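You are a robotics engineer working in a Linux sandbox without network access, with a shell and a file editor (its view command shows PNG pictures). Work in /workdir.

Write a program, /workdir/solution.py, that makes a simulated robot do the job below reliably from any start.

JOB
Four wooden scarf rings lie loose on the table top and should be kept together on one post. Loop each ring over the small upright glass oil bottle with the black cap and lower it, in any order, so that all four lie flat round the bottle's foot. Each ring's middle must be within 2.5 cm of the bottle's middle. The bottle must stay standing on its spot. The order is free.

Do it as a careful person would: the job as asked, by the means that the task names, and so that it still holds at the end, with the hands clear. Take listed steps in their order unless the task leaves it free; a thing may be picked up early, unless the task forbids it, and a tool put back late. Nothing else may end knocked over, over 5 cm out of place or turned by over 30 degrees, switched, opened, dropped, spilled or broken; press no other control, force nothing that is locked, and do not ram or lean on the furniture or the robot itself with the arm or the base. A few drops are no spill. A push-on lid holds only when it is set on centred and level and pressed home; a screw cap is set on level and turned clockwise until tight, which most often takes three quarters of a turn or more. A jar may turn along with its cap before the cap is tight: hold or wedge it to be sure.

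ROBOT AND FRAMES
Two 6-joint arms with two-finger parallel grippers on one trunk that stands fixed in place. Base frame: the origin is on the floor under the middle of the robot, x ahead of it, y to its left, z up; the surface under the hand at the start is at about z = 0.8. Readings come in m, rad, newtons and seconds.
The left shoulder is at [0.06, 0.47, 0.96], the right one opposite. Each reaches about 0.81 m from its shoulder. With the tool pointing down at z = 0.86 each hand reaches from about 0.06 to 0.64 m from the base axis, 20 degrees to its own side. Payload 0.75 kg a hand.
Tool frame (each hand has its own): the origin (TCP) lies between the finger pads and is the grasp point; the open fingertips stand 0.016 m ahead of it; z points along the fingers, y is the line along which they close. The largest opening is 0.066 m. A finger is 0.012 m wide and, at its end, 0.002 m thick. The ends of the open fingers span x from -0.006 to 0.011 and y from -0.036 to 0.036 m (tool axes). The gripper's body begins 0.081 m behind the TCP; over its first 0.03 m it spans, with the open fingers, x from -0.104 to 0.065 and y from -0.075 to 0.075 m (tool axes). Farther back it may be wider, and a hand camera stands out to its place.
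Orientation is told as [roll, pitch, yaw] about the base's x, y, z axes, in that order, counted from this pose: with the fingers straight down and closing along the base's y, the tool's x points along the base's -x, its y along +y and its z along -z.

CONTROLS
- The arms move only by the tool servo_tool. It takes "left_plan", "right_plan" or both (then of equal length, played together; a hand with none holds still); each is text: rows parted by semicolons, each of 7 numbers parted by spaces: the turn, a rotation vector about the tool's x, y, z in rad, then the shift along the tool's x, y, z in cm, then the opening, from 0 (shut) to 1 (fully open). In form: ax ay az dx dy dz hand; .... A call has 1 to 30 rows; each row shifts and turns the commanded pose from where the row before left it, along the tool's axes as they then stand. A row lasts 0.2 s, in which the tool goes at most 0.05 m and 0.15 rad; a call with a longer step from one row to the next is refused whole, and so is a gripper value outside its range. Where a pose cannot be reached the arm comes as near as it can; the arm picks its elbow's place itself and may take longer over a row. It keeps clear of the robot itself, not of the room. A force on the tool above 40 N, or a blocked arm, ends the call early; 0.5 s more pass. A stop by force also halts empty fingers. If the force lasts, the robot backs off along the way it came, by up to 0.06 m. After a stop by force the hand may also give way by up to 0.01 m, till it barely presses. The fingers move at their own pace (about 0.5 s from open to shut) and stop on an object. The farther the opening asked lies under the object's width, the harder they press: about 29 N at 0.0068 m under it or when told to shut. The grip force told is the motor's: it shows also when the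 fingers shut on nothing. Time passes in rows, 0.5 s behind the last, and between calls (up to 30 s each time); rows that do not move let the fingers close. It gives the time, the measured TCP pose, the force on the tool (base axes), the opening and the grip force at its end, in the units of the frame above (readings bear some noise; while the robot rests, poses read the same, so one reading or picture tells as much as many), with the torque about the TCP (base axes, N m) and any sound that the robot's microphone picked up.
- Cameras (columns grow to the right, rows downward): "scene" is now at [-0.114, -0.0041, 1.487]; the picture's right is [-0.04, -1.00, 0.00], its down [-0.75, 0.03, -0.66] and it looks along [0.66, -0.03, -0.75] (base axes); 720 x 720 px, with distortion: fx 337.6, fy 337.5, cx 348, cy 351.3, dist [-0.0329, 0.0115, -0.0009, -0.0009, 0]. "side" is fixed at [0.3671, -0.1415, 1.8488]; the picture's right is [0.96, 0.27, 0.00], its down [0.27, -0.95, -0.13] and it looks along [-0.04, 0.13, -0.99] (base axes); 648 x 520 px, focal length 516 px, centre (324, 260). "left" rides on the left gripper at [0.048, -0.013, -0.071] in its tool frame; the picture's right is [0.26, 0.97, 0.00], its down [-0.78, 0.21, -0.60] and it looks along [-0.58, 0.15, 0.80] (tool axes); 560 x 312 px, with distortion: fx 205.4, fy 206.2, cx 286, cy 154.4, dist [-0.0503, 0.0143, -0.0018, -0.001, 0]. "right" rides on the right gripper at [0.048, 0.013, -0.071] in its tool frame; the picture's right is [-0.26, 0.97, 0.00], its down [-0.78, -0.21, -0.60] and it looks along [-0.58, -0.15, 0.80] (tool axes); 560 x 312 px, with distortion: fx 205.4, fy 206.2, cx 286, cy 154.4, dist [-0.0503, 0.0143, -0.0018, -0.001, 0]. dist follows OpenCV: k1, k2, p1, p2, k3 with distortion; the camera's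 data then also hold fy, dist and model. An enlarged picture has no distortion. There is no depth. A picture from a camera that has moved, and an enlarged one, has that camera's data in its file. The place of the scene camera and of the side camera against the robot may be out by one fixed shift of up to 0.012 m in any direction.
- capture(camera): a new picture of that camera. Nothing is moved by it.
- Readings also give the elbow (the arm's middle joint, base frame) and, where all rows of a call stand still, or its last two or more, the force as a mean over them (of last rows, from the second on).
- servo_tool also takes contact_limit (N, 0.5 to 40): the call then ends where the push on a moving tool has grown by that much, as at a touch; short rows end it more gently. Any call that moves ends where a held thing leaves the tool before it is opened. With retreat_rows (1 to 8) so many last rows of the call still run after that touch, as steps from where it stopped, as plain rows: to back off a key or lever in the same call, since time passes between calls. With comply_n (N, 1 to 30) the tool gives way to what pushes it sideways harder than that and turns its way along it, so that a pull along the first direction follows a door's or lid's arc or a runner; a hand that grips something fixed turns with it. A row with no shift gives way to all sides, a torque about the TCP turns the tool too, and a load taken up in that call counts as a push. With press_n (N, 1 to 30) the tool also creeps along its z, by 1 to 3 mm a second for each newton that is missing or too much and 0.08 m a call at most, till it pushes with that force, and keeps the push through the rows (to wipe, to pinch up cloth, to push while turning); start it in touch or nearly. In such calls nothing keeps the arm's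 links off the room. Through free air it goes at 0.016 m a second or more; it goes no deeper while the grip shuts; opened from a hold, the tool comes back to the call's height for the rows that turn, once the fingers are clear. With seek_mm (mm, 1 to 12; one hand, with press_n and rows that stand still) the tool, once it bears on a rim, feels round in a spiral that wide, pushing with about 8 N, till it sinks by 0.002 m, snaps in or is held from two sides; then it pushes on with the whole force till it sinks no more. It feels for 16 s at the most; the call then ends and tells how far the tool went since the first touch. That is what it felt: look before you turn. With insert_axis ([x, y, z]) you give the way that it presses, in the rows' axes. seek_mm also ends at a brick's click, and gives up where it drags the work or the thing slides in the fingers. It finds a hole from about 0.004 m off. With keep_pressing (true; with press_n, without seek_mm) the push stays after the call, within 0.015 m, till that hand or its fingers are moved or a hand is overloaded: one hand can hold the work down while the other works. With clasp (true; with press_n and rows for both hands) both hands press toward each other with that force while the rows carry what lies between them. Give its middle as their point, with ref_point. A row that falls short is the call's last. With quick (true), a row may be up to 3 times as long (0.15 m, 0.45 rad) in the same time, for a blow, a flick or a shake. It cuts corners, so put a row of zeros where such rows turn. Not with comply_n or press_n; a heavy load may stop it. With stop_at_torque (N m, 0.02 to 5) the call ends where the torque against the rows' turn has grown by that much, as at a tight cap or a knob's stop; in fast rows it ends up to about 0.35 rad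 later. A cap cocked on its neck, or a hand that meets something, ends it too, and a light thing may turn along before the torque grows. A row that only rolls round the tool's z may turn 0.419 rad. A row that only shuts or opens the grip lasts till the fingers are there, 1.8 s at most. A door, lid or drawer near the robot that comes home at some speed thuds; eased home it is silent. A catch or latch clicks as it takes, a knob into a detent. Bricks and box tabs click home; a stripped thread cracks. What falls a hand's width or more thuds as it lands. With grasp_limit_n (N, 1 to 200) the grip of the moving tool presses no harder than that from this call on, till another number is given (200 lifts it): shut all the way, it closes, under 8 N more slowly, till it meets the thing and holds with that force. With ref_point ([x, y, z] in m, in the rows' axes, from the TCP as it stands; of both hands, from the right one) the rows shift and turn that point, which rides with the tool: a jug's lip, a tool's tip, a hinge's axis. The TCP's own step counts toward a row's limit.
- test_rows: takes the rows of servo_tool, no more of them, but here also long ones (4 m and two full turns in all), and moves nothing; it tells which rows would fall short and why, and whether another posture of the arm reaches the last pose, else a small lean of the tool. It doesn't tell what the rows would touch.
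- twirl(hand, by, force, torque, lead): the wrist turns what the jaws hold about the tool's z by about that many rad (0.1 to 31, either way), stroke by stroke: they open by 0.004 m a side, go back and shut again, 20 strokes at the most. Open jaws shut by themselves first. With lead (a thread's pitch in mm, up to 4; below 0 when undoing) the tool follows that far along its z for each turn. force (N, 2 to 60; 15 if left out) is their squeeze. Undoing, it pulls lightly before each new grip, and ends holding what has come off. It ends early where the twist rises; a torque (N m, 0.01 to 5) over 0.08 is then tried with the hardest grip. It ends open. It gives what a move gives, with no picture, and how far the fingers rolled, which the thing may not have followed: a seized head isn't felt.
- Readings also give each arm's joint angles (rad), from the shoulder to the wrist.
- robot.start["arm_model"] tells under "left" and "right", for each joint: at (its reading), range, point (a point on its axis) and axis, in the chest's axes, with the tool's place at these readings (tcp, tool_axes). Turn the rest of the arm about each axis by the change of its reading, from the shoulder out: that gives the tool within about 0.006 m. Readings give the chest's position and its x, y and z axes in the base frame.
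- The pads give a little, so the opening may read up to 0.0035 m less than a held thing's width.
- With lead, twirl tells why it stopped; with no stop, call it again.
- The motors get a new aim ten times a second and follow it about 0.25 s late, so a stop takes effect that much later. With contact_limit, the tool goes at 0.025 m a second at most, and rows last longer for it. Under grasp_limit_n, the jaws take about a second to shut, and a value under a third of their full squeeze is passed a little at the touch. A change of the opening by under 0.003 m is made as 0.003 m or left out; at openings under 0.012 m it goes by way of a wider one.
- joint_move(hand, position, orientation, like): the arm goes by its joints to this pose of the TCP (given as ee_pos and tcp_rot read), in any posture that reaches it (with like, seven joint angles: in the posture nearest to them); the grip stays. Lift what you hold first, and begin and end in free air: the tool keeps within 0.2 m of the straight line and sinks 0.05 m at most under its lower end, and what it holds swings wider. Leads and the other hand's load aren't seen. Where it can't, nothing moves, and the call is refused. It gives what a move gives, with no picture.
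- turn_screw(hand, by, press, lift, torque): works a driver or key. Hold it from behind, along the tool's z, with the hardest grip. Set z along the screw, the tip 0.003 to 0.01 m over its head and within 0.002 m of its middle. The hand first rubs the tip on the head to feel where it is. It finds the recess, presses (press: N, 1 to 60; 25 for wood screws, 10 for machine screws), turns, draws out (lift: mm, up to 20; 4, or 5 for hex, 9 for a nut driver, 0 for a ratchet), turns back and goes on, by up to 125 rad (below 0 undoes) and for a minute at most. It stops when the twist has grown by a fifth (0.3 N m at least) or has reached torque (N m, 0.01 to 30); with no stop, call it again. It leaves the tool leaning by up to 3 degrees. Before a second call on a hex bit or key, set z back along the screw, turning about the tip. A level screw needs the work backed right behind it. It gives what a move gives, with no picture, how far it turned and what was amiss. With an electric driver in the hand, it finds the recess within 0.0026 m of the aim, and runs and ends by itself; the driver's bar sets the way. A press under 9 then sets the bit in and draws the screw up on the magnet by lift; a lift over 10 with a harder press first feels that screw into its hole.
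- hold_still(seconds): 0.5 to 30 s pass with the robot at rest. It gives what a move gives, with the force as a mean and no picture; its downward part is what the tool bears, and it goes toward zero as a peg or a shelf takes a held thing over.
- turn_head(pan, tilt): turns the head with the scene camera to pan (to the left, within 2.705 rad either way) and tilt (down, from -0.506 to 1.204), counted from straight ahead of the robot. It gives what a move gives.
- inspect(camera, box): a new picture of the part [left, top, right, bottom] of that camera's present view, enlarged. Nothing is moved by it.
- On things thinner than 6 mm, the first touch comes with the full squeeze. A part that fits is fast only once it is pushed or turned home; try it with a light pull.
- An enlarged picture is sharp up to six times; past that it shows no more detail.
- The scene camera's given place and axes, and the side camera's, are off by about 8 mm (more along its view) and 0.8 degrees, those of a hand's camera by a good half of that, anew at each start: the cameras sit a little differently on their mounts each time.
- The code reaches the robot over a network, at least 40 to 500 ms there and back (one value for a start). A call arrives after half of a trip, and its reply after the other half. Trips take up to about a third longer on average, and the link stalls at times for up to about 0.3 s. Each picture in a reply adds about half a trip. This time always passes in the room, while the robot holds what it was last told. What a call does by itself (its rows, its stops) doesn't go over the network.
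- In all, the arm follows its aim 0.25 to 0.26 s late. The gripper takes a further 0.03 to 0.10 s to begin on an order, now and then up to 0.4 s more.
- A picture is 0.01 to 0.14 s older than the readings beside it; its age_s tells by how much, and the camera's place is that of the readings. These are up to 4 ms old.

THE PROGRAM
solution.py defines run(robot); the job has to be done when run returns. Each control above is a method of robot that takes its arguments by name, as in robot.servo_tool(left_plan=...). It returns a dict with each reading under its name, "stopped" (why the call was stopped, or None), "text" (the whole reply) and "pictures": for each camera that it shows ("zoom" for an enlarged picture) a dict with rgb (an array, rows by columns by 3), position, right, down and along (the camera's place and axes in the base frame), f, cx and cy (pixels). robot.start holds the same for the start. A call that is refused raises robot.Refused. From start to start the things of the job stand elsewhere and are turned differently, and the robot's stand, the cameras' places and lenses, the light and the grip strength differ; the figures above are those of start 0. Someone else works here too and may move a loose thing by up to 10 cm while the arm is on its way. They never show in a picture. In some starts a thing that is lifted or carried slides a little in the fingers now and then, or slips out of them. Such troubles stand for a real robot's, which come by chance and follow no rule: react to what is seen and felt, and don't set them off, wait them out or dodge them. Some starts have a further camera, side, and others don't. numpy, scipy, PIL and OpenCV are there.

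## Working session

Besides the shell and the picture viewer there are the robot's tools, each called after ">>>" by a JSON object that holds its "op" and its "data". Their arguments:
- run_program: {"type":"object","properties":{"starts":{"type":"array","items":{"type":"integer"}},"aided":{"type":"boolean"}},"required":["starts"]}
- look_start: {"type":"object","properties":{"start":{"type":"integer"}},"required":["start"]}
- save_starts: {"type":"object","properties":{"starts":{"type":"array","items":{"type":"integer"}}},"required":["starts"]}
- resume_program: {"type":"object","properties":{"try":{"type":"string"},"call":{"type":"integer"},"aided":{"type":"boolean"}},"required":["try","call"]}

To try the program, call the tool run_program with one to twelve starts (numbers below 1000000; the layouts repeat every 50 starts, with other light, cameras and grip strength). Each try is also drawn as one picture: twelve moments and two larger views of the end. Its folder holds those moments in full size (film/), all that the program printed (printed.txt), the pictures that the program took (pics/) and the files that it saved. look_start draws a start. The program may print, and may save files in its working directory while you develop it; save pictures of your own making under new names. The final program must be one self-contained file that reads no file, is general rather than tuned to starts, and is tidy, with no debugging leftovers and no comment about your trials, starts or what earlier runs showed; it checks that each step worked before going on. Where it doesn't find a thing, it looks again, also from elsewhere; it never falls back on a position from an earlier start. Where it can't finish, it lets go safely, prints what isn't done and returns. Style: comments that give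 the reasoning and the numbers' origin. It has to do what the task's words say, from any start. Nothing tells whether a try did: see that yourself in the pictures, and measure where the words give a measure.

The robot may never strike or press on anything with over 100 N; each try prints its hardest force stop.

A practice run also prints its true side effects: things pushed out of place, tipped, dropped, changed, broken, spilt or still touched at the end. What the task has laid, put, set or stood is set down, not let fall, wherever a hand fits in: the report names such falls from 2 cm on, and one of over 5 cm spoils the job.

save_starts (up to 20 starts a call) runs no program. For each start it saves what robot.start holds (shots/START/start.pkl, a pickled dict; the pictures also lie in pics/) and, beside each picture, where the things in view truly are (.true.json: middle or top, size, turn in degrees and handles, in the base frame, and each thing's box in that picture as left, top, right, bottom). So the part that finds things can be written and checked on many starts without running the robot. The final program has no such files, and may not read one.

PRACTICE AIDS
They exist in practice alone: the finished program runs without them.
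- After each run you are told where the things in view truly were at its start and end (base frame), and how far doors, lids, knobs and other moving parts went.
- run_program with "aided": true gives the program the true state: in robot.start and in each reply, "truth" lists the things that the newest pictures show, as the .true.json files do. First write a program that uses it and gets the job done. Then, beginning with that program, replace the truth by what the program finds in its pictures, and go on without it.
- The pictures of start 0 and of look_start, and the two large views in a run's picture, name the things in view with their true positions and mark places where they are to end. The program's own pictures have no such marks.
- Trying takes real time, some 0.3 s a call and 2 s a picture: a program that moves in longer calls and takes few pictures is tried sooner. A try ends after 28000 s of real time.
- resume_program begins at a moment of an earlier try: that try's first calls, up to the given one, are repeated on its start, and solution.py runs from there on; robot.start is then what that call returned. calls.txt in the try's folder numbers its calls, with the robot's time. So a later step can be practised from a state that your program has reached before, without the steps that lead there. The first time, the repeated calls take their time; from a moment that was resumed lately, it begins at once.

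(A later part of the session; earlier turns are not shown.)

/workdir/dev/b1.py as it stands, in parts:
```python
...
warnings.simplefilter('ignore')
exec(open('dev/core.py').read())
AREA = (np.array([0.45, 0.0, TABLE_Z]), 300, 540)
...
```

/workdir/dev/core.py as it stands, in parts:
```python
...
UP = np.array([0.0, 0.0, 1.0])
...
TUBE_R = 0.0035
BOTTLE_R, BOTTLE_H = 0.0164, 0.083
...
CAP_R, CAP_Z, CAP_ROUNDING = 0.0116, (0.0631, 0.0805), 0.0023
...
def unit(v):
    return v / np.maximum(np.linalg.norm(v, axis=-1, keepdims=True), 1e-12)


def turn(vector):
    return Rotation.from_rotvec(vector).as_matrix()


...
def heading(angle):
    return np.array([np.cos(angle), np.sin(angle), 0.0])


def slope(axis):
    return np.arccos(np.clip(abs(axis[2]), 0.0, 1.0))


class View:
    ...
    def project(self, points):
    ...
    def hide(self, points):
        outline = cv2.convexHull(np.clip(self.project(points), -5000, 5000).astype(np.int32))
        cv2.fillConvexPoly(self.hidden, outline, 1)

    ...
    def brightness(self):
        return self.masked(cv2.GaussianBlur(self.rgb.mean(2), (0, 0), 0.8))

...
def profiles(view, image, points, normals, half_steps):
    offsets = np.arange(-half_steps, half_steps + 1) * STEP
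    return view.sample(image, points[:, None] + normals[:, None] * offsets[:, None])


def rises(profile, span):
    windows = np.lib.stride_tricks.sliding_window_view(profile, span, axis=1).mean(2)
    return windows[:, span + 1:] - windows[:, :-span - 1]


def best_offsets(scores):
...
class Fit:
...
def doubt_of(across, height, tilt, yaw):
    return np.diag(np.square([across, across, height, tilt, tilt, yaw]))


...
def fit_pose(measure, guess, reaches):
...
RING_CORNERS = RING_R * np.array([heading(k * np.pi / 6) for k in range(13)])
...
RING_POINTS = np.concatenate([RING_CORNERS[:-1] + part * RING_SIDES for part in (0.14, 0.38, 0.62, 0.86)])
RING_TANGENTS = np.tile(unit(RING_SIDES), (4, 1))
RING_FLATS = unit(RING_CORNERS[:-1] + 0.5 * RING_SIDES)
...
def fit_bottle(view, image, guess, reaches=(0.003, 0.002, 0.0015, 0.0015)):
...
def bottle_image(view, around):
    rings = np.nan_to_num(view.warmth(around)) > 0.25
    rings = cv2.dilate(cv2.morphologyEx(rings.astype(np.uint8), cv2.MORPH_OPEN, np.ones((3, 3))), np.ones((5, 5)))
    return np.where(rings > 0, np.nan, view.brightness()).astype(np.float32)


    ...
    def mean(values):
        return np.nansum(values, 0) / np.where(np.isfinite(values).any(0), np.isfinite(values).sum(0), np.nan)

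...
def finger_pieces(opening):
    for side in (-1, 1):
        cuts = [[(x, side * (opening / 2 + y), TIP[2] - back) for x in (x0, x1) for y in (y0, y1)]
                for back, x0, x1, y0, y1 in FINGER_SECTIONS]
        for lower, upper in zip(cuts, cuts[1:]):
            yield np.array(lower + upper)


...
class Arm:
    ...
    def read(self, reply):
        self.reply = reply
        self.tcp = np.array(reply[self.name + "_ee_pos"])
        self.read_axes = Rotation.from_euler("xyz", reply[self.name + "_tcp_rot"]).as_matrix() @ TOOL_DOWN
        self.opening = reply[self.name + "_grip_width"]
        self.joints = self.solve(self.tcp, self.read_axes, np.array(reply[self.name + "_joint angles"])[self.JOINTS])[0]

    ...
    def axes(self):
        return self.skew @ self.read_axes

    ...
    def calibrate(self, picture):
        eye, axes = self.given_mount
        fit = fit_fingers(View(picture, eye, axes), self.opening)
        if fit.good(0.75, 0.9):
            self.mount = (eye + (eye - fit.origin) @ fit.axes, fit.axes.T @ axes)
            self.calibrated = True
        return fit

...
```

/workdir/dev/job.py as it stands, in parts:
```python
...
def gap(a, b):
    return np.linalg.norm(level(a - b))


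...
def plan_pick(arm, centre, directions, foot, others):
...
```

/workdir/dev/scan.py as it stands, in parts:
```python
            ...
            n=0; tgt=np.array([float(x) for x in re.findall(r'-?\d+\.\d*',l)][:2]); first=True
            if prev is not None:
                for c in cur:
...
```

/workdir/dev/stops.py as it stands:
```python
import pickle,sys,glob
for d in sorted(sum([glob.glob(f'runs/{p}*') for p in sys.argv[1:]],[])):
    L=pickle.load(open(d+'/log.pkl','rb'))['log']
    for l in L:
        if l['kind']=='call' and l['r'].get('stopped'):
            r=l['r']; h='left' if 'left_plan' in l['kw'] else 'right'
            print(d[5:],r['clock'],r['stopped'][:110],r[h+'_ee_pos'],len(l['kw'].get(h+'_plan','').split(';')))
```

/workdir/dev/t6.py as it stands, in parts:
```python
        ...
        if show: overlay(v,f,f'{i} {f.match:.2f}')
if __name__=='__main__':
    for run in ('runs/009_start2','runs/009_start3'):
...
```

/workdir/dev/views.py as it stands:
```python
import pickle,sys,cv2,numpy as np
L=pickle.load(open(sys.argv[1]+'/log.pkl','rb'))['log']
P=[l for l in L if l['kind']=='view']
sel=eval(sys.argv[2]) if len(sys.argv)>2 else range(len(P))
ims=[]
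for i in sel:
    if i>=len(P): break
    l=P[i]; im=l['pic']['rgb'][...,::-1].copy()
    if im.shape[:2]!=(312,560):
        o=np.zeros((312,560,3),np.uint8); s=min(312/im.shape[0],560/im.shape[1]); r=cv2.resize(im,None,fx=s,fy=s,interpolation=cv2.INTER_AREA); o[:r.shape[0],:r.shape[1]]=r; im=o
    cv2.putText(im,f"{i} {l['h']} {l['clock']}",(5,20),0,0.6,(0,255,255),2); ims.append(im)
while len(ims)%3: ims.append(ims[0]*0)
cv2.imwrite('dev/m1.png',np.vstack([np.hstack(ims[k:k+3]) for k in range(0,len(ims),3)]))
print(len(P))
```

>>> {"op": "run_program", "data": {"starts": [21,22,23,24,25,26,27,28,29,30,31,32]}}

```text
start 21: the program ran to its end; ended at 182 s after 156 calls; force stops 0; side effects: none; picture: runs/015_start21/film.png
truly, at the start (base frame, m): wooden scarf ring middle [0.481, 0.11, 0.803], turned -19.0 degrees; sorting table top [0.805, 0.375, 0.8], turned -90.0 degrees; wooden scarf ring middle [0.485, -0.23, 0.803], turned -56.0 degrees; wooden scarf ring middle [0.338, -0.011, 0.803], turned -1.0 degrees; wooden scarf ring middle [0.348, 0.241, 0.803], turned -106.0 degrees; lid middle [0.475, -0.03, 0.874], turned -90.0 degrees; oil dropper bottle middle [0.475, -0.03, 0.84], turned -90.0 degrees
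truly, at the end (base frame, m): wooden scarf ring middle [0.477, -0.028, 0.824], turned -35.0 degrees; sorting table top [0.805, 0.375, 0.8], turned -90.0 degrees; wooden scarf ring middle [0.479, -0.028, 0.81], turned -32.0 degrees; wooden scarf ring middle [0.479, -0.029, 0.817], turned -1.0 degrees; wooden scarf ring middle [0.475, -0.029, 0.803], turned -123.0 degrees; square scarf middle [0.718, 0.59, 0.814], its own corners [[0.471, 0.833, 0.814], [0.477, 0.352, 0.814], [0.963, 0.343, 0.815], [0.965, 0.838, 0.814]], 97% lying open; pressing mat middle [0.717, 0.59, 0.806], turned -90.0 degrees
None
TILTS []

start 22: the program ran to its end; ended at 191 s after 151 calls; force stops 0; side effects: none; picture: runs/015_start22/film.png
truly, at the start (base frame, m): wooden scarf ring middle [0.458, 0.191, 0.803], turned 155.0 degrees; sorting table top [0.805, 0.425, 0.8], turned -90.0 degrees; wooden scarf ring middle [0.51, -0.08, 0.803], turned 24.0 degrees; wooden scarf ring middle [0.366, -0.22, 0.803], turned -146.0 degrees; wooden scarf ring middle [0.237, 0.07, 0.803], turned -26.0 degrees; lid middle [0.475, 0.02, 0.874], turned -90.0 degrees; oil dropper bottle middle [0.475, 0.02, 0.84], turned -90.0 degrees; right table drawer middle [0.388, -0.112, 0.676], slid to 0.0 (shut 0.0, open 0.3)
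truly, at the end (base frame, m): wooden scarf ring middle [0.476, 0.02, 0.817], turned 147.0 degrees; sorting table top [0.805, 0.425, 0.8], turned -90.0 degrees; wooden scarf ring middle [0.477, 0.02, 0.824], turned 0.0 degrees; wooden scarf ring middle [0.476, 0.02, 0.803], turned -149.0 degrees; wooden scarf ring middle [0.478, 0.023, 0.81], turned -5.0 degrees; middle table drawer middle [0.388, 0.425, 0.676], slid to 0.0 (shut 0.0, open 0.3); square scarf middle [0.717, 0.64, 0.814], its own corners [[0.471, 0.883, 0.814], [0.477, 0.402, 0.814], [0.962, 0.394, 0.815], [0.965, 0.888, 0.814]], 97% lying open
truly, parts that move: right table drawer slides from 0 (shut) to 300 (open) mm: 0 at the start, 0 to 0 on the way, 0 at the end; middle table drawer slides from 0 (shut) to 300 (open) mm: 0 at the start, 0 to 0 on the way, 0 at the end
None
TILTS []

start 23: the program ran to its end; ended at 222 s after 152 calls; force stops 0; side effects: none; picture: runs/015_start23/film.png
truly, at the start (base frame, m): wooden scarf ring middle [0.578, 0.213, 0.803], turned -179.0 degrees; sorting table top [0.805, 0.425, 0.8], turned -90.0 degrees; wooden scarf ring middle [0.317, -0.241, 0.803], turned 171.0 degrees; wooden scarf ring middle [0.441, -0.08, 0.803], turned 110.0 degrees; wooden scarf ring middle [0.251, 0.096, 0.803], turned 57.0 degrees; lid middle [0.475, 0.02, 0.874], turned -90.0 degrees; oil dropper bottle middle [0.475, 0.02, 0.84], turned -90.0 degrees; left table drawer middle [0.389, 0.962, 0.676], slid to 0.0 (shut 0.0, open 0.3); square scarf middle [0.718, 0.64, 0.814], its own corners [[0.471, 0.883, 0.814], [0.477, 0.402, 0.814], [0.963, 0.393, 0.815], [0.965, 0.888, 0.814]], 97% lying open
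truly, at the end (base frame, m): wooden scarf ring middle [0.475, 0.023, 0.824], turned 149.0 degrees; sorting table top [0.805, 0.425, 0.8], turned -90.0 degrees; wooden scarf ring middle [0.476, 0.02, 0.803], turned -179.0 degrees; wooden scarf ring middle [0.477, 0.019, 0.817], turned 123.0 degrees; wooden scarf ring middle [0.476, 0.02, 0.81], turned 57.0 degrees; square scarf middle [0.718, 0.64, 0.814], its own corners [[0.471, 0.883, 0.814], [0.477, 0.402, 0.814], [0.963, 0.393, 0.815], [0.965, 0.888, 0.814]], 97% lying open; pressing mat middle [0.717, 0.64, 0.806], turned -90.0 degrees
truly, parts that move: left table drawer slides from 0 (shut) to 300 (open) mm: 0 at the start, 0 to 0 on the way, 0 at the end; middle table drawer slides from 0 (shut) to 300 (open) mm: 0 at the start, 0 to 0 on the way, 0 at the end
None
TILTS []

start 24: the program ran to its end; ended at 242 s after 149 calls; force stops 0; side effects: none; picture: runs/015_start24/film.png
truly, at the start (base frame, m): wooden scarf ring middle [0.404, 0.292, 0.803], turned 1.0 degrees; sorting table top [0.805, 0.425, 0.8], turned -90.0 degrees; wooden scarf ring middle [0.403, -0.209, 0.803], turned 90.0 degrees; wooden scarf ring middle [0.387, -0.009, 0.803], turned 26.0 degrees; wooden scarf ring middle [0.278, 0.104, 0.803], turned -78.0 degrees; lid middle [0.475, 0.02, 0.874], turned -90.0 degrees; oil dropper bottle middle [0.475, 0.02, 0.84], turned -90.0 degrees
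truly, at the end (base frame, m): wooden scarf ring middle [0.476, 0.02, 0.803], turned -36.0 degrees; sorting table top [0.805, 0.425, 0.8], turned -90.0 degrees; wooden scarf ring middle [0.477, 0.02, 0.817], turned 90.0 degrees; wooden scarf ring middle [0.477, 0.017, 0.824], turned 33.0 degrees; wooden scarf ring middle [0.478, 0.022, 0.81], turned -65.0 degrees; square scarf middle [0.717, 0.64, 0.814], its own corners [[0.471, 0.883, 0.814], [0.477, 0.402, 0.814], [0.962, 0.394, 0.815], [0.965, 0.888, 0.814]], 97% lying open
None
TILTS []

start 25: the program ran to its end; ended at 183 s after 152 calls; force stops 0; side effects: none; picture: runs/015_start25/film.png
truly, at the start (base frame, m): wooden scarf ring middle [0.299, 0.28, 0.803], turned 109.0 degrees; sorting table top [0.805, 0.425, 0.8], turned -90.0 degrees; wooden scarf ring middle [0.468, -0.306, 0.803], turned -148.0 degrees; wooden scarf ring middle [0.279, -0.146, 0.803], turned 166.0 degrees; wooden scarf ring middle [0.469, 0.179, 0.803], turned -145.0 degrees; lid middle [0.475, 0.02, 0.874], turned -90.0 degrees; oil dropper bottle middle [0.475, 0.02, 0.84], turned -90.0 degrees; right table drawer middle [0.388, -0.112, 0.676], slid to 0.0 (shut 0.0, open 0.3)
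truly, at the end (base frame, m): wooden scarf ring middle [0.477, 0.022, 0.803], turned 86.0 degrees; sorting table top [0.805, 0.425, 0.8], turned -90.0 degrees; wooden scarf ring middle [0.478, 0.02, 0.817], turned -116.0 degrees; wooden scarf ring middle [0.479, 0.02, 0.81], turned 150.0 degrees; wooden scarf ring middle [0.475, 0.02, 0.824], turned -156.0 degrees; middle table drawer middle [0.388, 0.425, 0.676], slid to 0.0 (shut 0.0, open 0.3); square scarf middle [0.717, 0.64, 0.814], its own corners [[0.471, 0.883, 0.814], [0.477, 0.402, 0.814], [0.962, 0.394, 0.815], [0.965, 0.888, 0.814]], 97% lying open; pressing mat middle [0.717, 0.64, 0.806], turned -90.0 degrees
truly, parts that move: right table drawer slides from 0 (shut) to 300 (open) mm: 0 at the start, 0 to 0 on the way, 0 at the end; middle table drawer slides from 0 (shut) to 300 (open) mm: 0 at the start, 0 to 0 on the way, 0 at the end
None
TILTS []

start 26: the program ran to its end; ended at 188 s after 150 calls; force stops 0; side effects: none; picture: runs/015_start26/film.png
truly, at the start (base frame, m): wooden scarf ring middle [0.481, 0.254, 0.803], turned -137.0 degrees; sorting table top [0.805, 0.425, 0.8], turned -90.0 degrees; wooden scarf ring middle [0.554, -0.212, 0.803], turned -67.0 degrees; wooden scarf ring middle [0.449, -0.147, 0.803], turned 174.0 degrees; wooden scarf ring middle [0.305, 0.269, 0.803], turned 24.0 degrees; lid middle [0.475, 0.02, 0.874], turned -90.0 degrees; oil dropper bottle middle [0.475, 0.02, 0.84], turned -90.0 degrees
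truly, at the end (base frame, m): wooden scarf ring middle [0.476, 0.022, 0.81], turned -154.0 degrees; sorting table top [0.805, 0.425, 0.8], turned -90.0 degrees; wooden scarf ring middle [0.477, 0.019, 0.824], turned -60.0 degrees; wooden scarf ring middle [0.476, 0.02, 0.817], turned -178.0 degrees; wooden scarf ring middle [0.476, 0.02, 0.803], turned 27.0 degrees; square scarf middle [0.718, 0.64, 0.814], its own corners [[0.471, 0.883, 0.814], [0.477, 0.402, 0.814], [0.963, 0.393, 0.815], [0.965, 0.888, 0.814]], 97% lying open
None
TILTS []

start 27: the program ran to its end; ended at 280 s after 148 calls; force stops 0; side effects: none; picture: runs/015_start27/film.png
truly, at the start (base frame, m): wooden scarf ring middle [0.575, 0.31, 0.803], turned -98.0 degrees; sorting table top [0.855, 0.425, 0.8], turned -90.0 degrees; wooden scarf ring middle [0.463, -0.22, 0.803], turned -25.0 degrees; wooden scarf ring middle [0.352, -0.192, 0.803], turned 47.0 degrees; wooden scarf ring middle [0.299, 0.269, 0.803], turned -174.0 degrees; lid middle [0.525, 0.02, 0.874], turned -90.0 degrees; oil dropper bottle middle [0.525, 0.02, 0.84], turned -90.0 degrees; right table drawer middle [0.438, -0.112, 0.676], slid to 0.0 (shut 0.0, open 0.3); left table drawer middle [0.438, 0.962, 0.676], slid to 0.0 (shut 0.0, open 0.3)
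truly, at the end (base frame, m): wooden scarf ring middle [0.528, 0.018, 0.824], turned -122.0 degrees; sorting table top [0.855, 0.425, 0.8], turned -90.0 degrees; wooden scarf ring middle [0.526, 0.019, 0.817], turned -3.0 degrees; wooden scarf ring middle [0.527, 0.016, 0.81], turned 58.0 degrees; wooden scarf ring middle [0.527, 0.021, 0.803], turned -178.0 degrees; middle table drawer middle [0.438, 0.425, 0.676], slid to 0.0 (shut 0.0, open 0.3)
truly, parts that move: right table drawer slides from 0 (shut) to 300 (open) mm: 0 at the start, 0 to 0 on the way, 0 at the end; left table drawer slides from 0 (shut) to 300 (open) mm: 0 at the start, 0 to 0 on the way, 0 at the end; middle table drawer slides from 0 (shut) to 300 (open) mm: 0 at the start, 0 to 0 on the way, 0 at the end
None
TILTS []

start 28: the program ran to its end; ended at 252 s after 148 calls; force stops 0; side effects: none; picture: runs/015_start28/film.png
truly, at the start (base frame, m): wooden scarf ring middle [0.388, 0.326, 0.803], turned -153.0 degrees; sorting table top [0.805, 0.425, 0.8], turned -90.0 degrees; wooden scarf ring middle [0.571, -0.215, 0.803], turned -114.0 degrees; wooden scarf ring middle [0.265, -0.089, 0.803], turned 172.0 degrees; wooden scarf ring middle [0.237, 0.178, 0.803], turned 155.0 degrees; lid middle [0.475, 0.02, 0.874], turned -90.0 degrees; oil dropper bottle middle [0.475, 0.02, 0.84], turned -90.0 degrees; right table drawer middle [0.388, -0.112, 0.676], slid to 0.0 (shut 0.0, open 0.3)
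truly, at the end (base frame, m): wooden scarf ring middle [0.477, 0.022, 0.81], turned -179.0 degrees; sorting table top [0.805, 0.425, 0.8], turned -90.0 degrees; wooden scarf ring middle [0.477, 0.02, 0.824], turned -92.0 degrees; wooden scarf ring middle [0.476, 0.019, 0.817], turned 149.0 degrees; wooden scarf ring middle [0.477, 0.021, 0.803], turned -178.0 degrees; middle table drawer middle [0.388, 0.425, 0.676], slid to 0.0 (shut 0.0, open 0.3); square scarf middle [0.717, 0.64, 0.814], its own corners [[0.471, 0.883, 0.814], [0.477, 0.402, 0.814], [0.962, 0.394, 0.815], [0.965, 0.888, 0.814]], 97% lying open; pressing mat middle [0.717, 0.64, 0.806], turned -90.0 degrees
truly, parts that move: right table drawer slides from 0 (shut) to 300 (open) mm: 0 at the start, 0 to 0 on the way, 0 at the end; middle table drawer slides from 0 (shut) to 300 (open) mm: 0 at the start, 0 to 0 on the way, 0 at the end
None
TILTS []

start 29: the program ran to its end; ended at 246 s after 191 calls; force stops 0; side effects: none; picture: runs/015_start29/film.png
truly, at the start (base frame, m): wooden scarf ring middle [0.554, 0.311, 0.803], turned 135.0 degrees; sorting table top [0.855, 0.475, 0.8], turned -90.0 degrees; wooden scarf ring middle [0.533, -0.166, 0.803], turned 170.0 degrees; wooden scarf ring middle [0.32, -0.186, 0.803], turned -75.0 degrees; wooden scarf ring middle [0.287, 0.175, 0.803], turned -4.0 degrees; lid middle [0.525, 0.07, 0.874], turned -90.0 degrees; oil dropper bottle middle [0.525, 0.07, 0.84], turned -90.0 degrees; right table drawer middle [0.438, -0.062, 0.676], slid to 0.0 (shut 0.0, open 0.3)
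truly, at the end (base frame, m): wooden scarf ring middle [0.523, 0.072, 0.81], turned 121.0 degrees; sorting table top [0.855, 0.475, 0.8], turned -90.0 degrees; wooden scarf ring middle [0.525, 0.069, 0.824], turned -149.0 degrees; wooden scarf ring middle [0.526, 0.071, 0.817], turned -28.0 degrees; wooden scarf ring middle [0.526, 0.071, 0.803], turned 2.0 degrees; middle table drawer middle [0.439, 0.475, 0.676], slid to 0.0 (shut 0.0, open 0.3)
truly, parts that move: right table drawer slides from 0 (shut) to 300 (open) mm: 0 at the start, 0 to 0 on the way, 0 at the end; middle table drawer slides from 0 (shut) to 300 (open) mm: 0 at the start, 0 to 0 on the way, 0 at the end
None
TILTS []

start 30: the program ran to its end; ended at 189 s after 150 calls; force stops 0; side effects: none; picture: runs/015_start30/film.png
truly, at the start (base frame, m): wooden scarf ring middle [0.338, 0.202, 0.803], turned -178.0 degrees; sorting table top [0.805, 0.425, 0.8], turned -90.0 degrees; wooden scarf ring middle [0.464, -0.07, 0.803], turned -54.0 degrees; wooden scarf ring middle [0.305, -0.221, 0.803], turned 140.0 degrees; wooden scarf ring middle [0.272, 0.012, 0.803], turned -57.0 degrees; lid middle [0.475, 0.02, 0.874], turned -90.0 degrees; oil dropper bottle middle [0.475, 0.02, 0.84], turned -90.0 degrees
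truly, at the end (base frame, m): wooden scarf ring middle [0.476, 0.025, 0.81], turned 174.0 degrees; sorting table top [0.805, 0.425, 0.8], turned -90.0 degrees; wooden scarf ring middle [0.479, 0.021, 0.824], turned -62.0 degrees; wooden scarf ring middle [0.478, 0.02, 0.803], turned 151.0 degrees; wooden scarf ring middle [0.477, 0.023, 0.817], turned -36.0 degrees; square scarf middle [0.717, 0.64, 0.814], its own corners [[0.471, 0.883, 0.814], [0.477, 0.402, 0.814], [0.962, 0.394, 0.815], [0.965, 0.888, 0.814]], 97% lying open; pressing mat middle [0.717, 0.64, 0.806], turned -90.0 degrees
None
TILTS []

start 31: the program ran to its end; ended at 183 s after 148 calls; force stops 0; side effects: none; picture: runs/015_start31/film.png
truly, at the start (base frame, m): wooden scarf ring middle [0.436, 0.249, 0.803], turned 31.0 degrees; sorting table top [0.805, 0.425, 0.8], turned -90.0 degrees; wooden scarf ring middle [0.388, -0.233, 0.803], turned -149.0 degrees; wooden scarf ring middle [0.363, -0.089, 0.803], turned 87.0 degrees; wooden scarf ring middle [0.234, 0.108, 0.803], turned 120.0 degrees; lid middle [0.475, 0.02, 0.874], turned -90.0 degrees; oil dropper bottle middle [0.475, 0.02, 0.84], turned -90.0 degrees
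truly, at the end (base frame, m): wooden scarf ring middle [0.477, 0.022, 0.817], turned 28.0 degrees; sorting table top [0.805, 0.425, 0.8], turned -90.0 degrees; wooden scarf ring middle [0.474, 0.022, 0.803], turned -150.0 degrees; wooden scarf ring middle [0.476, 0.021, 0.824], turned 90.0 degrees; wooden scarf ring middle [0.477, 0.02, 0.81], turned 151.0 degrees; square scarf middle [0.717, 0.64, 0.814], its own corners [[0.471, 0.883, 0.814], [0.477, 0.402, 0.814], [0.962, 0.394, 0.815], [0.965, 0.888, 0.814]], 97% lying open; pressing mat middle [0.717, 0.64, 0.806], turned -90.0 degrees
truly, parts that move: middle table drawer slides from 0 (shut) to 300 (open) mm: 0 at the start, 0 to 0 on the way, 0 at the end
None
TILTS []

start 32: the program ran to its end; ended at 233 s after 154 calls; force stops 1, the hardest at 40 N; side effects: none; picture: runs/015_start32/film.png
truly, at the start (base frame, m): wooden scarf ring middle [0.448, 0.225, 0.803], turned -20.0 degrees; sorting table top [0.805, 0.425, 0.8], turned -90.0 degrees; wooden scarf ring middle [0.383, -0.226, 0.803], turned 15.0 degrees; wooden scarf ring middle [0.241, -0.165, 0.803], turned 107.0 degrees; wooden scarf ring middle [0.249, 0.232, 0.803], turned 57.0 degrees; lid middle [0.475, 0.02, 0.874], turned -90.0 degrees; oil dropper bottle middle [0.475, 0.02, 0.84], turned -90.0 degrees; right table drawer middle [0.388, -0.112, 0.676], slid to 0.0 (shut 0.0, open 0.3)
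truly, at the end (base frame, m): wooden scarf ring middle [0.476, 0.021, 0.824], turned -34.0 degrees; sorting table top [0.805, 0.425, 0.8], turned -90.0 degrees; wooden scarf ring middle [0.475, 0.019, 0.81], turned 89.0 degrees; wooden scarf ring middle [0.474, 0.016, 0.817], turned 32.0 degrees; wooden scarf ring middle [0.474, 0.019, 0.803], turned 51.0 degrees; middle table drawer middle [0.389, 0.425, 0.676], slid to 0.0 (shut 0.0, open 0.3); square scarf middle [0.718, 0.64, 0.814], its own corners [[0.471, 0.883, 0.814], [0.477, 0.402, 0.814], [0.963, 0.393, 0.815], [0.965, 0.888, 0.814]], 97% lying open; pressing mat middle [0.717, 0.64, 0.806], turned -90.0 degrees
truly, parts that move: right table drawer slides from 0 (shut) to 300 (open) mm: 0 at the start, 0 to 0 on the way, 0 at the end; middle table drawer slides from 0 (shut) to 300 (open) mm: 0 at the start, 0 to 0 on the way, 0 at the end
None
TILTS []
```

```bash
cd /workdir; sed -i "s/            if prev is not None:/            if False:/" dev/scan.py; python3 dev/scan.py 015; python3 dev/stops.py 015; grep -h '^  touch1' runs/015_*/full.txt | python3 -c "
import sys,re,numpy as np
v=np.array([[float(x) for x in re.findall(r'-?\d+\.\d*',l)][:6] for l in sys.stdin]); print(len(v),v.mean(0).round(1),v.std(0).round(1),v.min(0),v.max(0))"; grep -h '^  bottle' runs/015_*/full.txt | python3 -c "
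import sys,re,numpy as np
v=np.array([[float(x) for x in re.findall(r'-?\d+\.\d*',l)] for l in sys.stdin])
for lo,hi in ((110,200),(85,110),(55,85),(37,55),(0,37)):
    m=v[(v[:,7]>lo)&(v[:,7]<=hi)]; print(lo,len(m),'match',np.percentile(m[:,3],[0,5,50]).round(2),'seen',np.percentile(m[:,4],[0,5,50]).round(2),'off',np.percentile(np.hypot(m[:,5],m[:,6]),[50,95,100]).round(1))"; for k in found examine 'scene bottle' top; do grep -h "^  $k" runs/015_*/full.txt | python3 -c "
import sys,re,numpy as np
v=np.array([[float(x) for x in re.findall(r'-?\d+\.\d*',l)] for l in sys.stdin]); print('$k',len(v),np.sort(v[:,3])[:8],np.sort(v[:,3])[-4:],np.sort(v[:,4])[:5])"; done
```

```text
015_start22 held#4 [0.1, 0.5, 0.9] [4.1, 1.3, -0.3] m0.99
015_start24 held#6 [0.7, 0.7, 0.6] [-1.2, -5.1, 1.1] m0.66
015_start25 held#2 [-0.3, -0.7, 1.8] [-2.5, 4.5, -0.7] m0.84
015_start29 held#6 [1.2, 1.7, -2.3] [-4.3, -1.9, -0.8] m0.57
015_start32 held#2 [-0.2, 0.6, 1.6] [2.7, 3.0, -0.2] m1.0
015_start32 49.1 stopped in row 1 (left hand): the force on the tool passed its limit at 40 N (the readings are from after the  [0.228, 0.2596, 0.8186] 3
50 [-0.2  0.   0.8 -9.7 -0.   9.9] [ 0.8  1.7  0.7  5.5 10.   1.9] [ -1.9  -4.6  -1.  -20.9 -16.4   5.7] [ 2.3  3.1  2.7  7.4 17.4 14.6]
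110 48 match [0.65 0.67 0.78] seen [0.57 0.58 0.66] off [2.7 5.9 7.8]
85 50 match [0.68 0.71 0.85] seen [0.46 0.54 0.7 ] off [1.5 3.3 4.4]
55 48 match [0.63 0.66 0.88] seen [0.26 0.29 0.34] off [1.1 2.5 3.1]
37 50 match [0.59 0.72 0.82] seen [0.15 0.17 0.27] off [1.  2.2 2.9]
0 46 match [0.34 0.65 0.89] seen [0.12 0.14 0.27] off [0.8 1.6 1.9]
found 23 [0.69 0.8  0.8  0.81 0.84 0.85 0.85 0.86] [0.94 0.94 0.94 0.95] [0.93 0.93 1.   1.   1.  ]
examine 71 [0.78 0.79 0.81 0.81 0.81 0.82 0.82 0.82] [0.96 0.98 0.98 0.99] [0.86 0.88 0.88 0.89 0.89]
scene bottle 62 [0.58 0.58 0.63 0.64 0.64 0.65 0.66 0.68] [0.92 0.92 0.92 0.93] [0.74 0.74 0.76 0.77 0.78]
top 71 [0.  0.  0.  0.1 0.2 0.3 0.3 0.3] [7.5 7.9 8.1 8.5] [0.   0.   0.03 0.03 0.04]
```

```bash
cd /workdir; grep -B9 -A5 -m1 '^  touch2' runs/015_start32/full.txt | cut -c1-190; grep -h '^  touch2' runs/015_*/full.txt | python3 -c "
import sys,re,numpy as np
v=np.array([[float(x) for x in re.findall(r'-?\d+\.\d*',l)][:6] for l in sys.stdin]); print(np.sort(np.linalg.norm(v[:,3:6],axis=1)).round(0))"; python3 dev/views.py runs/015_start32 "[7,8,9]"
```

```text
     39.7 left to [0.224  0.2542 0.8654] err [-1.  -1.2  4. ] [ 0.1  0.  -0.2] q [ 0.88 -0.26  2.51  0.07  0.63  1.63] F [2.5, 0.8, 8.2] w 0.0183 
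  ring [0.2474 0.2338 0.8058] 0.99 0.88 [-3.3 12.4 62.6]
     41.9 left to [0.2234 0.2569 0.8299] err [-0.2 -0.7  0.4] [0.  0.1 0.1] q [ 0.89 -0.15  2.58  0.06  0.43  1.64] F [-0.8, -2.9, 8.7] w 0.0183 
  ring [0.2493 0.235  0.8057] 0.96 0.69 [-2.6 -0.  25.6]
     43.8 left to [0.228  0.255  0.8144] err [-0.   0.1 -0.8] [-0.1  0.2 -0. ] q [ 0.88 -0.07  2.58  0.04  0.36  1.67] F [0.4, 1.0, 7.9] w 0.0183 
  ring [0.2497 0.2355 0.8054] 0.99 0.62 [-0.4 -0.2  8.5]
     46.2 left to [0.23   0.2537 0.8054] err [-0.7 -0.9  0.5] [ 0.2 -0.   0.1] q [ 0.9  -0.04  2.58 -0.    0.32  1.73] F [2.6, 0.6, 7.7] w 0.0183 
  touch0 [ 1.1 -0.2 -0.4] [2.6, 0.6, 7.7] 46.2
  touch1 [1.3 0.2 0.9] [-0.1, 2.3, 14.6] 48.0 
  touch2 [1.5 1.9 1.4] [-2.1, 1.0, -3.8] 0.0123
     51.5 left to [0.228  0.2537 0.9197] err [ 1.1 -0.5  2.3] [-0.5 -0.4  0.2] q [ 0.9  -0.38  2.41  0.    0.83  1.73] F [1.2, -2.4, -11.0] w 0.0059 
  held 0.0059 [ -1.4 -27.9   5.4] [1.4 2.5 0.1] [-0.1 -0.9 -2.5] 1.0 0.5
     55.7 left to [0.464  0.0419 0.9211] err [ 2.  -1.6 -4.6] [ 0.4  0.6 -0.2] q [0.77 0.58 1.21 0.12 0.95 1.46] F [-16.9, 14.9, -3.4] w 0.0057 
  held 0.0057 [ -0.  -25.4   5.5] [-0.2  0.6  1.6] [ 2.7  3.  -0.2] 1.0 0.5
  bottle [0.4775 0.0219 0.8032] 0.77 0.73 ring off [  6.2  -1.9 116.4]
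[ 4.  5.  6.  7.  7.  8.  8.  9.  9.  9.  9.  9.  9. 10. 10. 10. 10. 10.
 11. 11. 12. 12. 12. 12. 12. 13. 13. 13. 13. 13. 13. 14. 14. 14. 14. 14.
 14. 14. 15. 15. 15. 15. 15. 17. 17. 17. 18. 18. 18. 19.]
48
```

View /workdir/dev/m1.png

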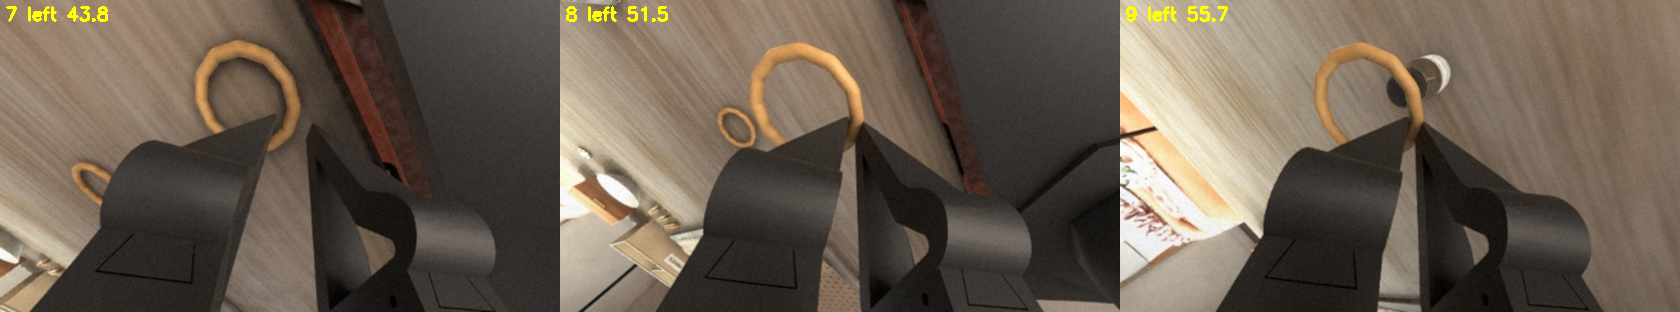

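```bash
cd /workdir; cat > dev/b2.py <<'E'
import pickle,glob,sys,re
import numpy as np
exec(open('dev/core.py').read())
np.set_printoptions(suppress=True,linewidth=200)
cases=[]
for d in sorted(glob.glob('runs/01[2345]_start*')):
    L=pickle.load(open(d+'/log.pkl','rb'))['log']
    lines=open(d+'/full.txt').read().split('\n')
    ex=[];n=0
    for i,l in enumerate(lines):
        if l.startswith('  release at'): n+=1
        if l.startswith('  examine'):
            ex.append((float(lines[i-1].split()[0]),np.array([float(x) for x in re.findall(r'-?\d+\.\d*',l)][:3]),n))
    for clock,foot,n in ex:
        for l in L:
            if l['kind']=='view' and abs(l['clock']-clock)<0.06:
                v=View(l['pic'],l['eye'],l['axes'])
                for piece in finger_pieces(l['opening']): v.hide(l['tcp']+piece@l['tool'].T)
                f=fit_bottle(v,bottle_image(v,foot),Fit(foot,np.eye(3),doubt_of(0.001,0.001,0.005,0.005)))
                cases.append(dict(name=d[5:],pic=l['pic'],eye=l['eye'],axes=l['axes'],hidden=v.hidden,foot=f.origin,n=n)); break
pickle.dump(cases,open('dev/topcases.pkl','wb')); print(len(cases))
E
python3 dev/b2.py
cat > dev/b3.py <<'E'
import pickle,sys
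import numpy as np
exec(open('dev/core.py').read())
np.set_printoptions(suppress=True,linewidth=200)
cases=pickle.load(open('dev/topcases.pkl','rb'))
def fit_top(view,warmth,guess,reaches,cut):
    span=5
    def measure(origin,rotation,reach):
        points=origin+RING_POINTS@rotation.T
        across=unit(np.cross(RING_TANGENTS@rotation.T,points-view.eye))
        points,across=np.r_[points,points],np.r_[across,-across]
        keep=across[:,2]>cut
        points,across=(points+TUBE_R*across)[keep],across[keep]
        offsets,strength,in_view=best_offsets(-rises(profiles(view,warmth,points,across,reach+span),span))
        usual=max(np.percentile(strength[in_view],75) if in_view.any() else 0.0,0.1)
        return points,across,offsets,np.clip(1.6*strength/usual-0.4,0,1),in_view
    return fit_pose(measure,guess,reaches)
def run(mode,cut,show=False):
    out=[];ims=[]
    for c in cases:
        view=View(c['pic'],c['eye'],c['axes']); view.hidden=c['hidden'].copy(); foot=c['foot']
        rim=np.array([heading(k*np.pi/8) for k in range(16)])
        view.hide(foot+np.r_[BOTTLE_R*rim+0.042*UP,BOTTLE_R*rim+0.05*UP,CAP_R*rim+CAP_Z[1]*UP])
        warmth=view.warmth(foot)
        if mode=='chroma':
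            b=view.brightness(); warmth=(warmth*np.nanmedian(b)/(b+15)).astype(np.float32)
        guesses=[Fit(foot+(2*k+1)*TUBE_R*UP,turn(UP*yaw),doubt_of(0.004,0.004,0.1,0.2)) for k in range(4) for yaw in np.radians([0,15])]
        f=max((fit_top(view,warmth,g,(0.005,0.003,0.002,0.0015),cut) for g in guesses),key=Fit.merit)
        o=(f.origin-foot)*1000
        out.append((c['n'],o[2]-(7*c['n']-3.5),np.degrees(slope(f.axes[:,2])),f.match,f.seen))
        if show and c['n'] and (abs(out[-1][1])>3 or out[-1][2]>6):
            im=c['pic']['rgb'][...,::-1].copy()
            for p,a,iv in zip(view.project(f.debug[0]),*f.debug[1:]):
                if iv: cv2.circle(im,tuple(p.astype(int)),2,(0,255,0) if a>0.5 else (0,0,255),-1)
            cv2.polylines(im,[view.project(f.origin+RING_CORNERS@f.axes.T).astype(np.int32)],1,(255,0,0))
            cv2.putText(im,c['name']+str(np.round(out[-1],1)),(3,18),0,0.55,(0,255,255),1); ims.append(cv2.resize(im,(420,280)))
    out=np.array(out)
    print(mode,cut,'n=0 match max',out[out[:,0]==0,3].max().round(2))
    for n in range(1,5):
        m=out[out[:,0]==n]; print('  ',n,len(m),'dz',m[:,1].mean().round(1),m[:,1].std().round(1),m[:,1].min().round(1),m[:,1].max().round(1),'tilt',np.percentile(m[:,2],[50,90,100]).round(1),'match',np.percentile(m[:,3],[0,50]).round(2))
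    if ims:
        ims=ims[:9]
        while len(ims)%3: ims.append(ims[0]*0)
        cv2.imwrite('dev/m1.png',np.vstack([np.hstack(ims[k:k+3]) for k in range(0,len(ims),3)]))
if __name__=='__main__':
    run('warm',0.0); run('warm',-0.15); run('chroma',-0.15); run('chroma',0.0,True)
E
time python3 dev/b3.py
```

```text
175
warm 0.0 n=0 match max 0.26
   1 30 dz -0.3 0.6 -1.5 1.2 tilt [0.6 1.9 2. ] match [0.92 0.97]
   2 30 dz 0.4 1.6 -6.2 3.6 tilt [1.  2.2 3.6] match [0.72 0.93]
   3 30 dz 0.6 1.3 -2.6 3.4 tilt [1.  2.3 2.9] match [0.79 0.91]
   4 29 dz -0.2 0.9 -3.4 1.3 tilt [1.  2.1 3.2] match [0.76 0.9 ]
warm -0.15 n=0 match max 0.28
   1 30 dz -0.1 0.6 -1.3 1.3 tilt [0.7 1.4 2.2] match [0.91 0.96]
   2 30 dz 0.6 1.5 -6.1 2.5 tilt [1.3 2.1 2.5] match [0.58 0.88]
   3 30 dz 1.1 1.1 -1.0 3.7 tilt [1.1 2.  3.4] match [0.72 0.83]
   4 29 dz -0.0 0.7 -2.0 1.1 tilt [1.1 2.  3.3] match [0.65 0.83]
chroma -0.15 n=0 match max 0.27
   1 30 dz 0.2 0.6 -0.9 1.5 tilt [1.  1.6 1.9] match [0.88 0.97]
   2 30 dz 1.3 2.2 -5.7 9.2 tilt [1.5 2.7 6.4] match [0.64 0.84]
   3 30 dz 2.1 1.2 -1.6 4.3 tilt [2.1 3.4 4.9] match [0.61 0.79]
   4 29 dz 0.4 0.8 -2.2 1.9 tilt [1.5 2.5 3.8] match [0.54 0.68]
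chroma 0.0 n=0 match max 0.32
   1 30 dz 0.4 0.7 -1.0 2.0 tilt [1.  1.7 2.2] match [0.9  0.98]
   2 30 dz 1.0 1.9 -5.2 6.3 tilt [1.6 2.8 4.1] match [0.66 0.91]
   3 30 dz 1.2 2.2 -8.4 4.8 tilt [2.1 3.7 4.6] match [0.75 0.86]
   4 29 dz 0.1 1.0 -3.1 2.0 tilt [1.7 2.8 3.9] match [0.62 0.73]
real	0m14.390s
user	0m14.523s
sys	0m0.059s
```

```bash
cd /workdir; cat > dev/b4.py <<'E'
import pickle,numpy as np
exec(open('dev/core.py').read()); exec(open('dev/job.py').read())
np.set_printoptions(suppress=True,linewidth=200)
class R: pass
out=[]
for s in range(40):
    r=R(); r.start=pickle.load(open(f'shots/{s}/start.pkl','rb'))
    for h in ('left','right'):
        a=Arm(r,h); f=a.calibrate(a.lens); out.append((round(f.match,2),round(f.seen,2),s,h[0],round(1000*np.linalg.norm(a.mount[0]-a.given_mount[0]),1)))
print([(float(a),float(b),s,h,float(d)) for a,b,s,h,d in sorted(out)[:8]]); print(max(o[4] for o in out))
arms=[Arm(r,h) for h in ('left','right')]
foot=np.array([0.525,0.02,0.8])
for x in np.arange(0.70,0.19,-0.03):
    print(f'{x:.2f}',''.join('B' if gap(np.array([x,y,0]),foot)<0.055 else '.LR#'[sum((1<<i)*(plan_pick(a,np.array([x,y,0.8035]),RING_FLATS,foot,[])[1] is not None) for i,a in enumerate(arms))] for y in np.arange(0.48,-0.49,-0.03)))
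E
time python3 dev/b4.py
```

```text
[(0.93, 1.0, 33, 'r', 8.8), (0.93, 1.0, 37, 'r', 12.9), (0.94, 1.0, 15, 'r', 13.2), (0.95, 1.0, 3, 'r', 1.9), (0.96, 1.0, 1, 'r', 3.1), (0.96, 1.0, 6, 'r', 4.1), (0.96, 1.0, 12, 'r', 4.3), (0.96, 1.0, 16, 'l', 5.5)]
16.4
0.70 LLLLLLL...................RRRRRRR
0.67 LLLLLLLLLL.............RRRRRRRRRR
0.64 LLLLLLLLLLLL.........RRRRRRRRRRRR
0.61 LLLLLLLLLLLLL.......RRRRRRRRRRRRR
0.58 LLLLLLLLLLLLLL....RRRRRRRRRRRRRRR
0.55 LLLLLLLLLLLLLLBBBRRRRRRRRRRRRRRRR
0.52 LLLLLLLLLLLLLLBBBBRRRRRRRRRRRRRRR
0.49 LLLLLLLLLLLLLLBBBRRRRRRRRRRRRRRRR
0.46 LLLLLLLLLLLLLL####RRRRRRRRRRRRRRR
0.43 LLLLLLLLLLLLLL#####RRRRRRRRRRRRRR
0.40 LLLLLLLLLLLLL#######RRRRRRRRRRRRR
0.37 LLLLLLLLLLLLL#######RRRRRRRRRRRRR
0.34 LLLLLLLLLLLL#########RRRRRRRRRRRR
0.31 LLLLLLLLLLLL#########RRRRRRRRRRRR
0.28 LLLLLLLLLLL###########RRRRRRRRRRR
0.25 LLLLLLLLLLL###########RRRRRRRRRRR
0.22 LLLLLLLLLLL###########RRRRRRRRRRR
real	1m2.436s
user	0m59.793s
sys	0m3.281s
```

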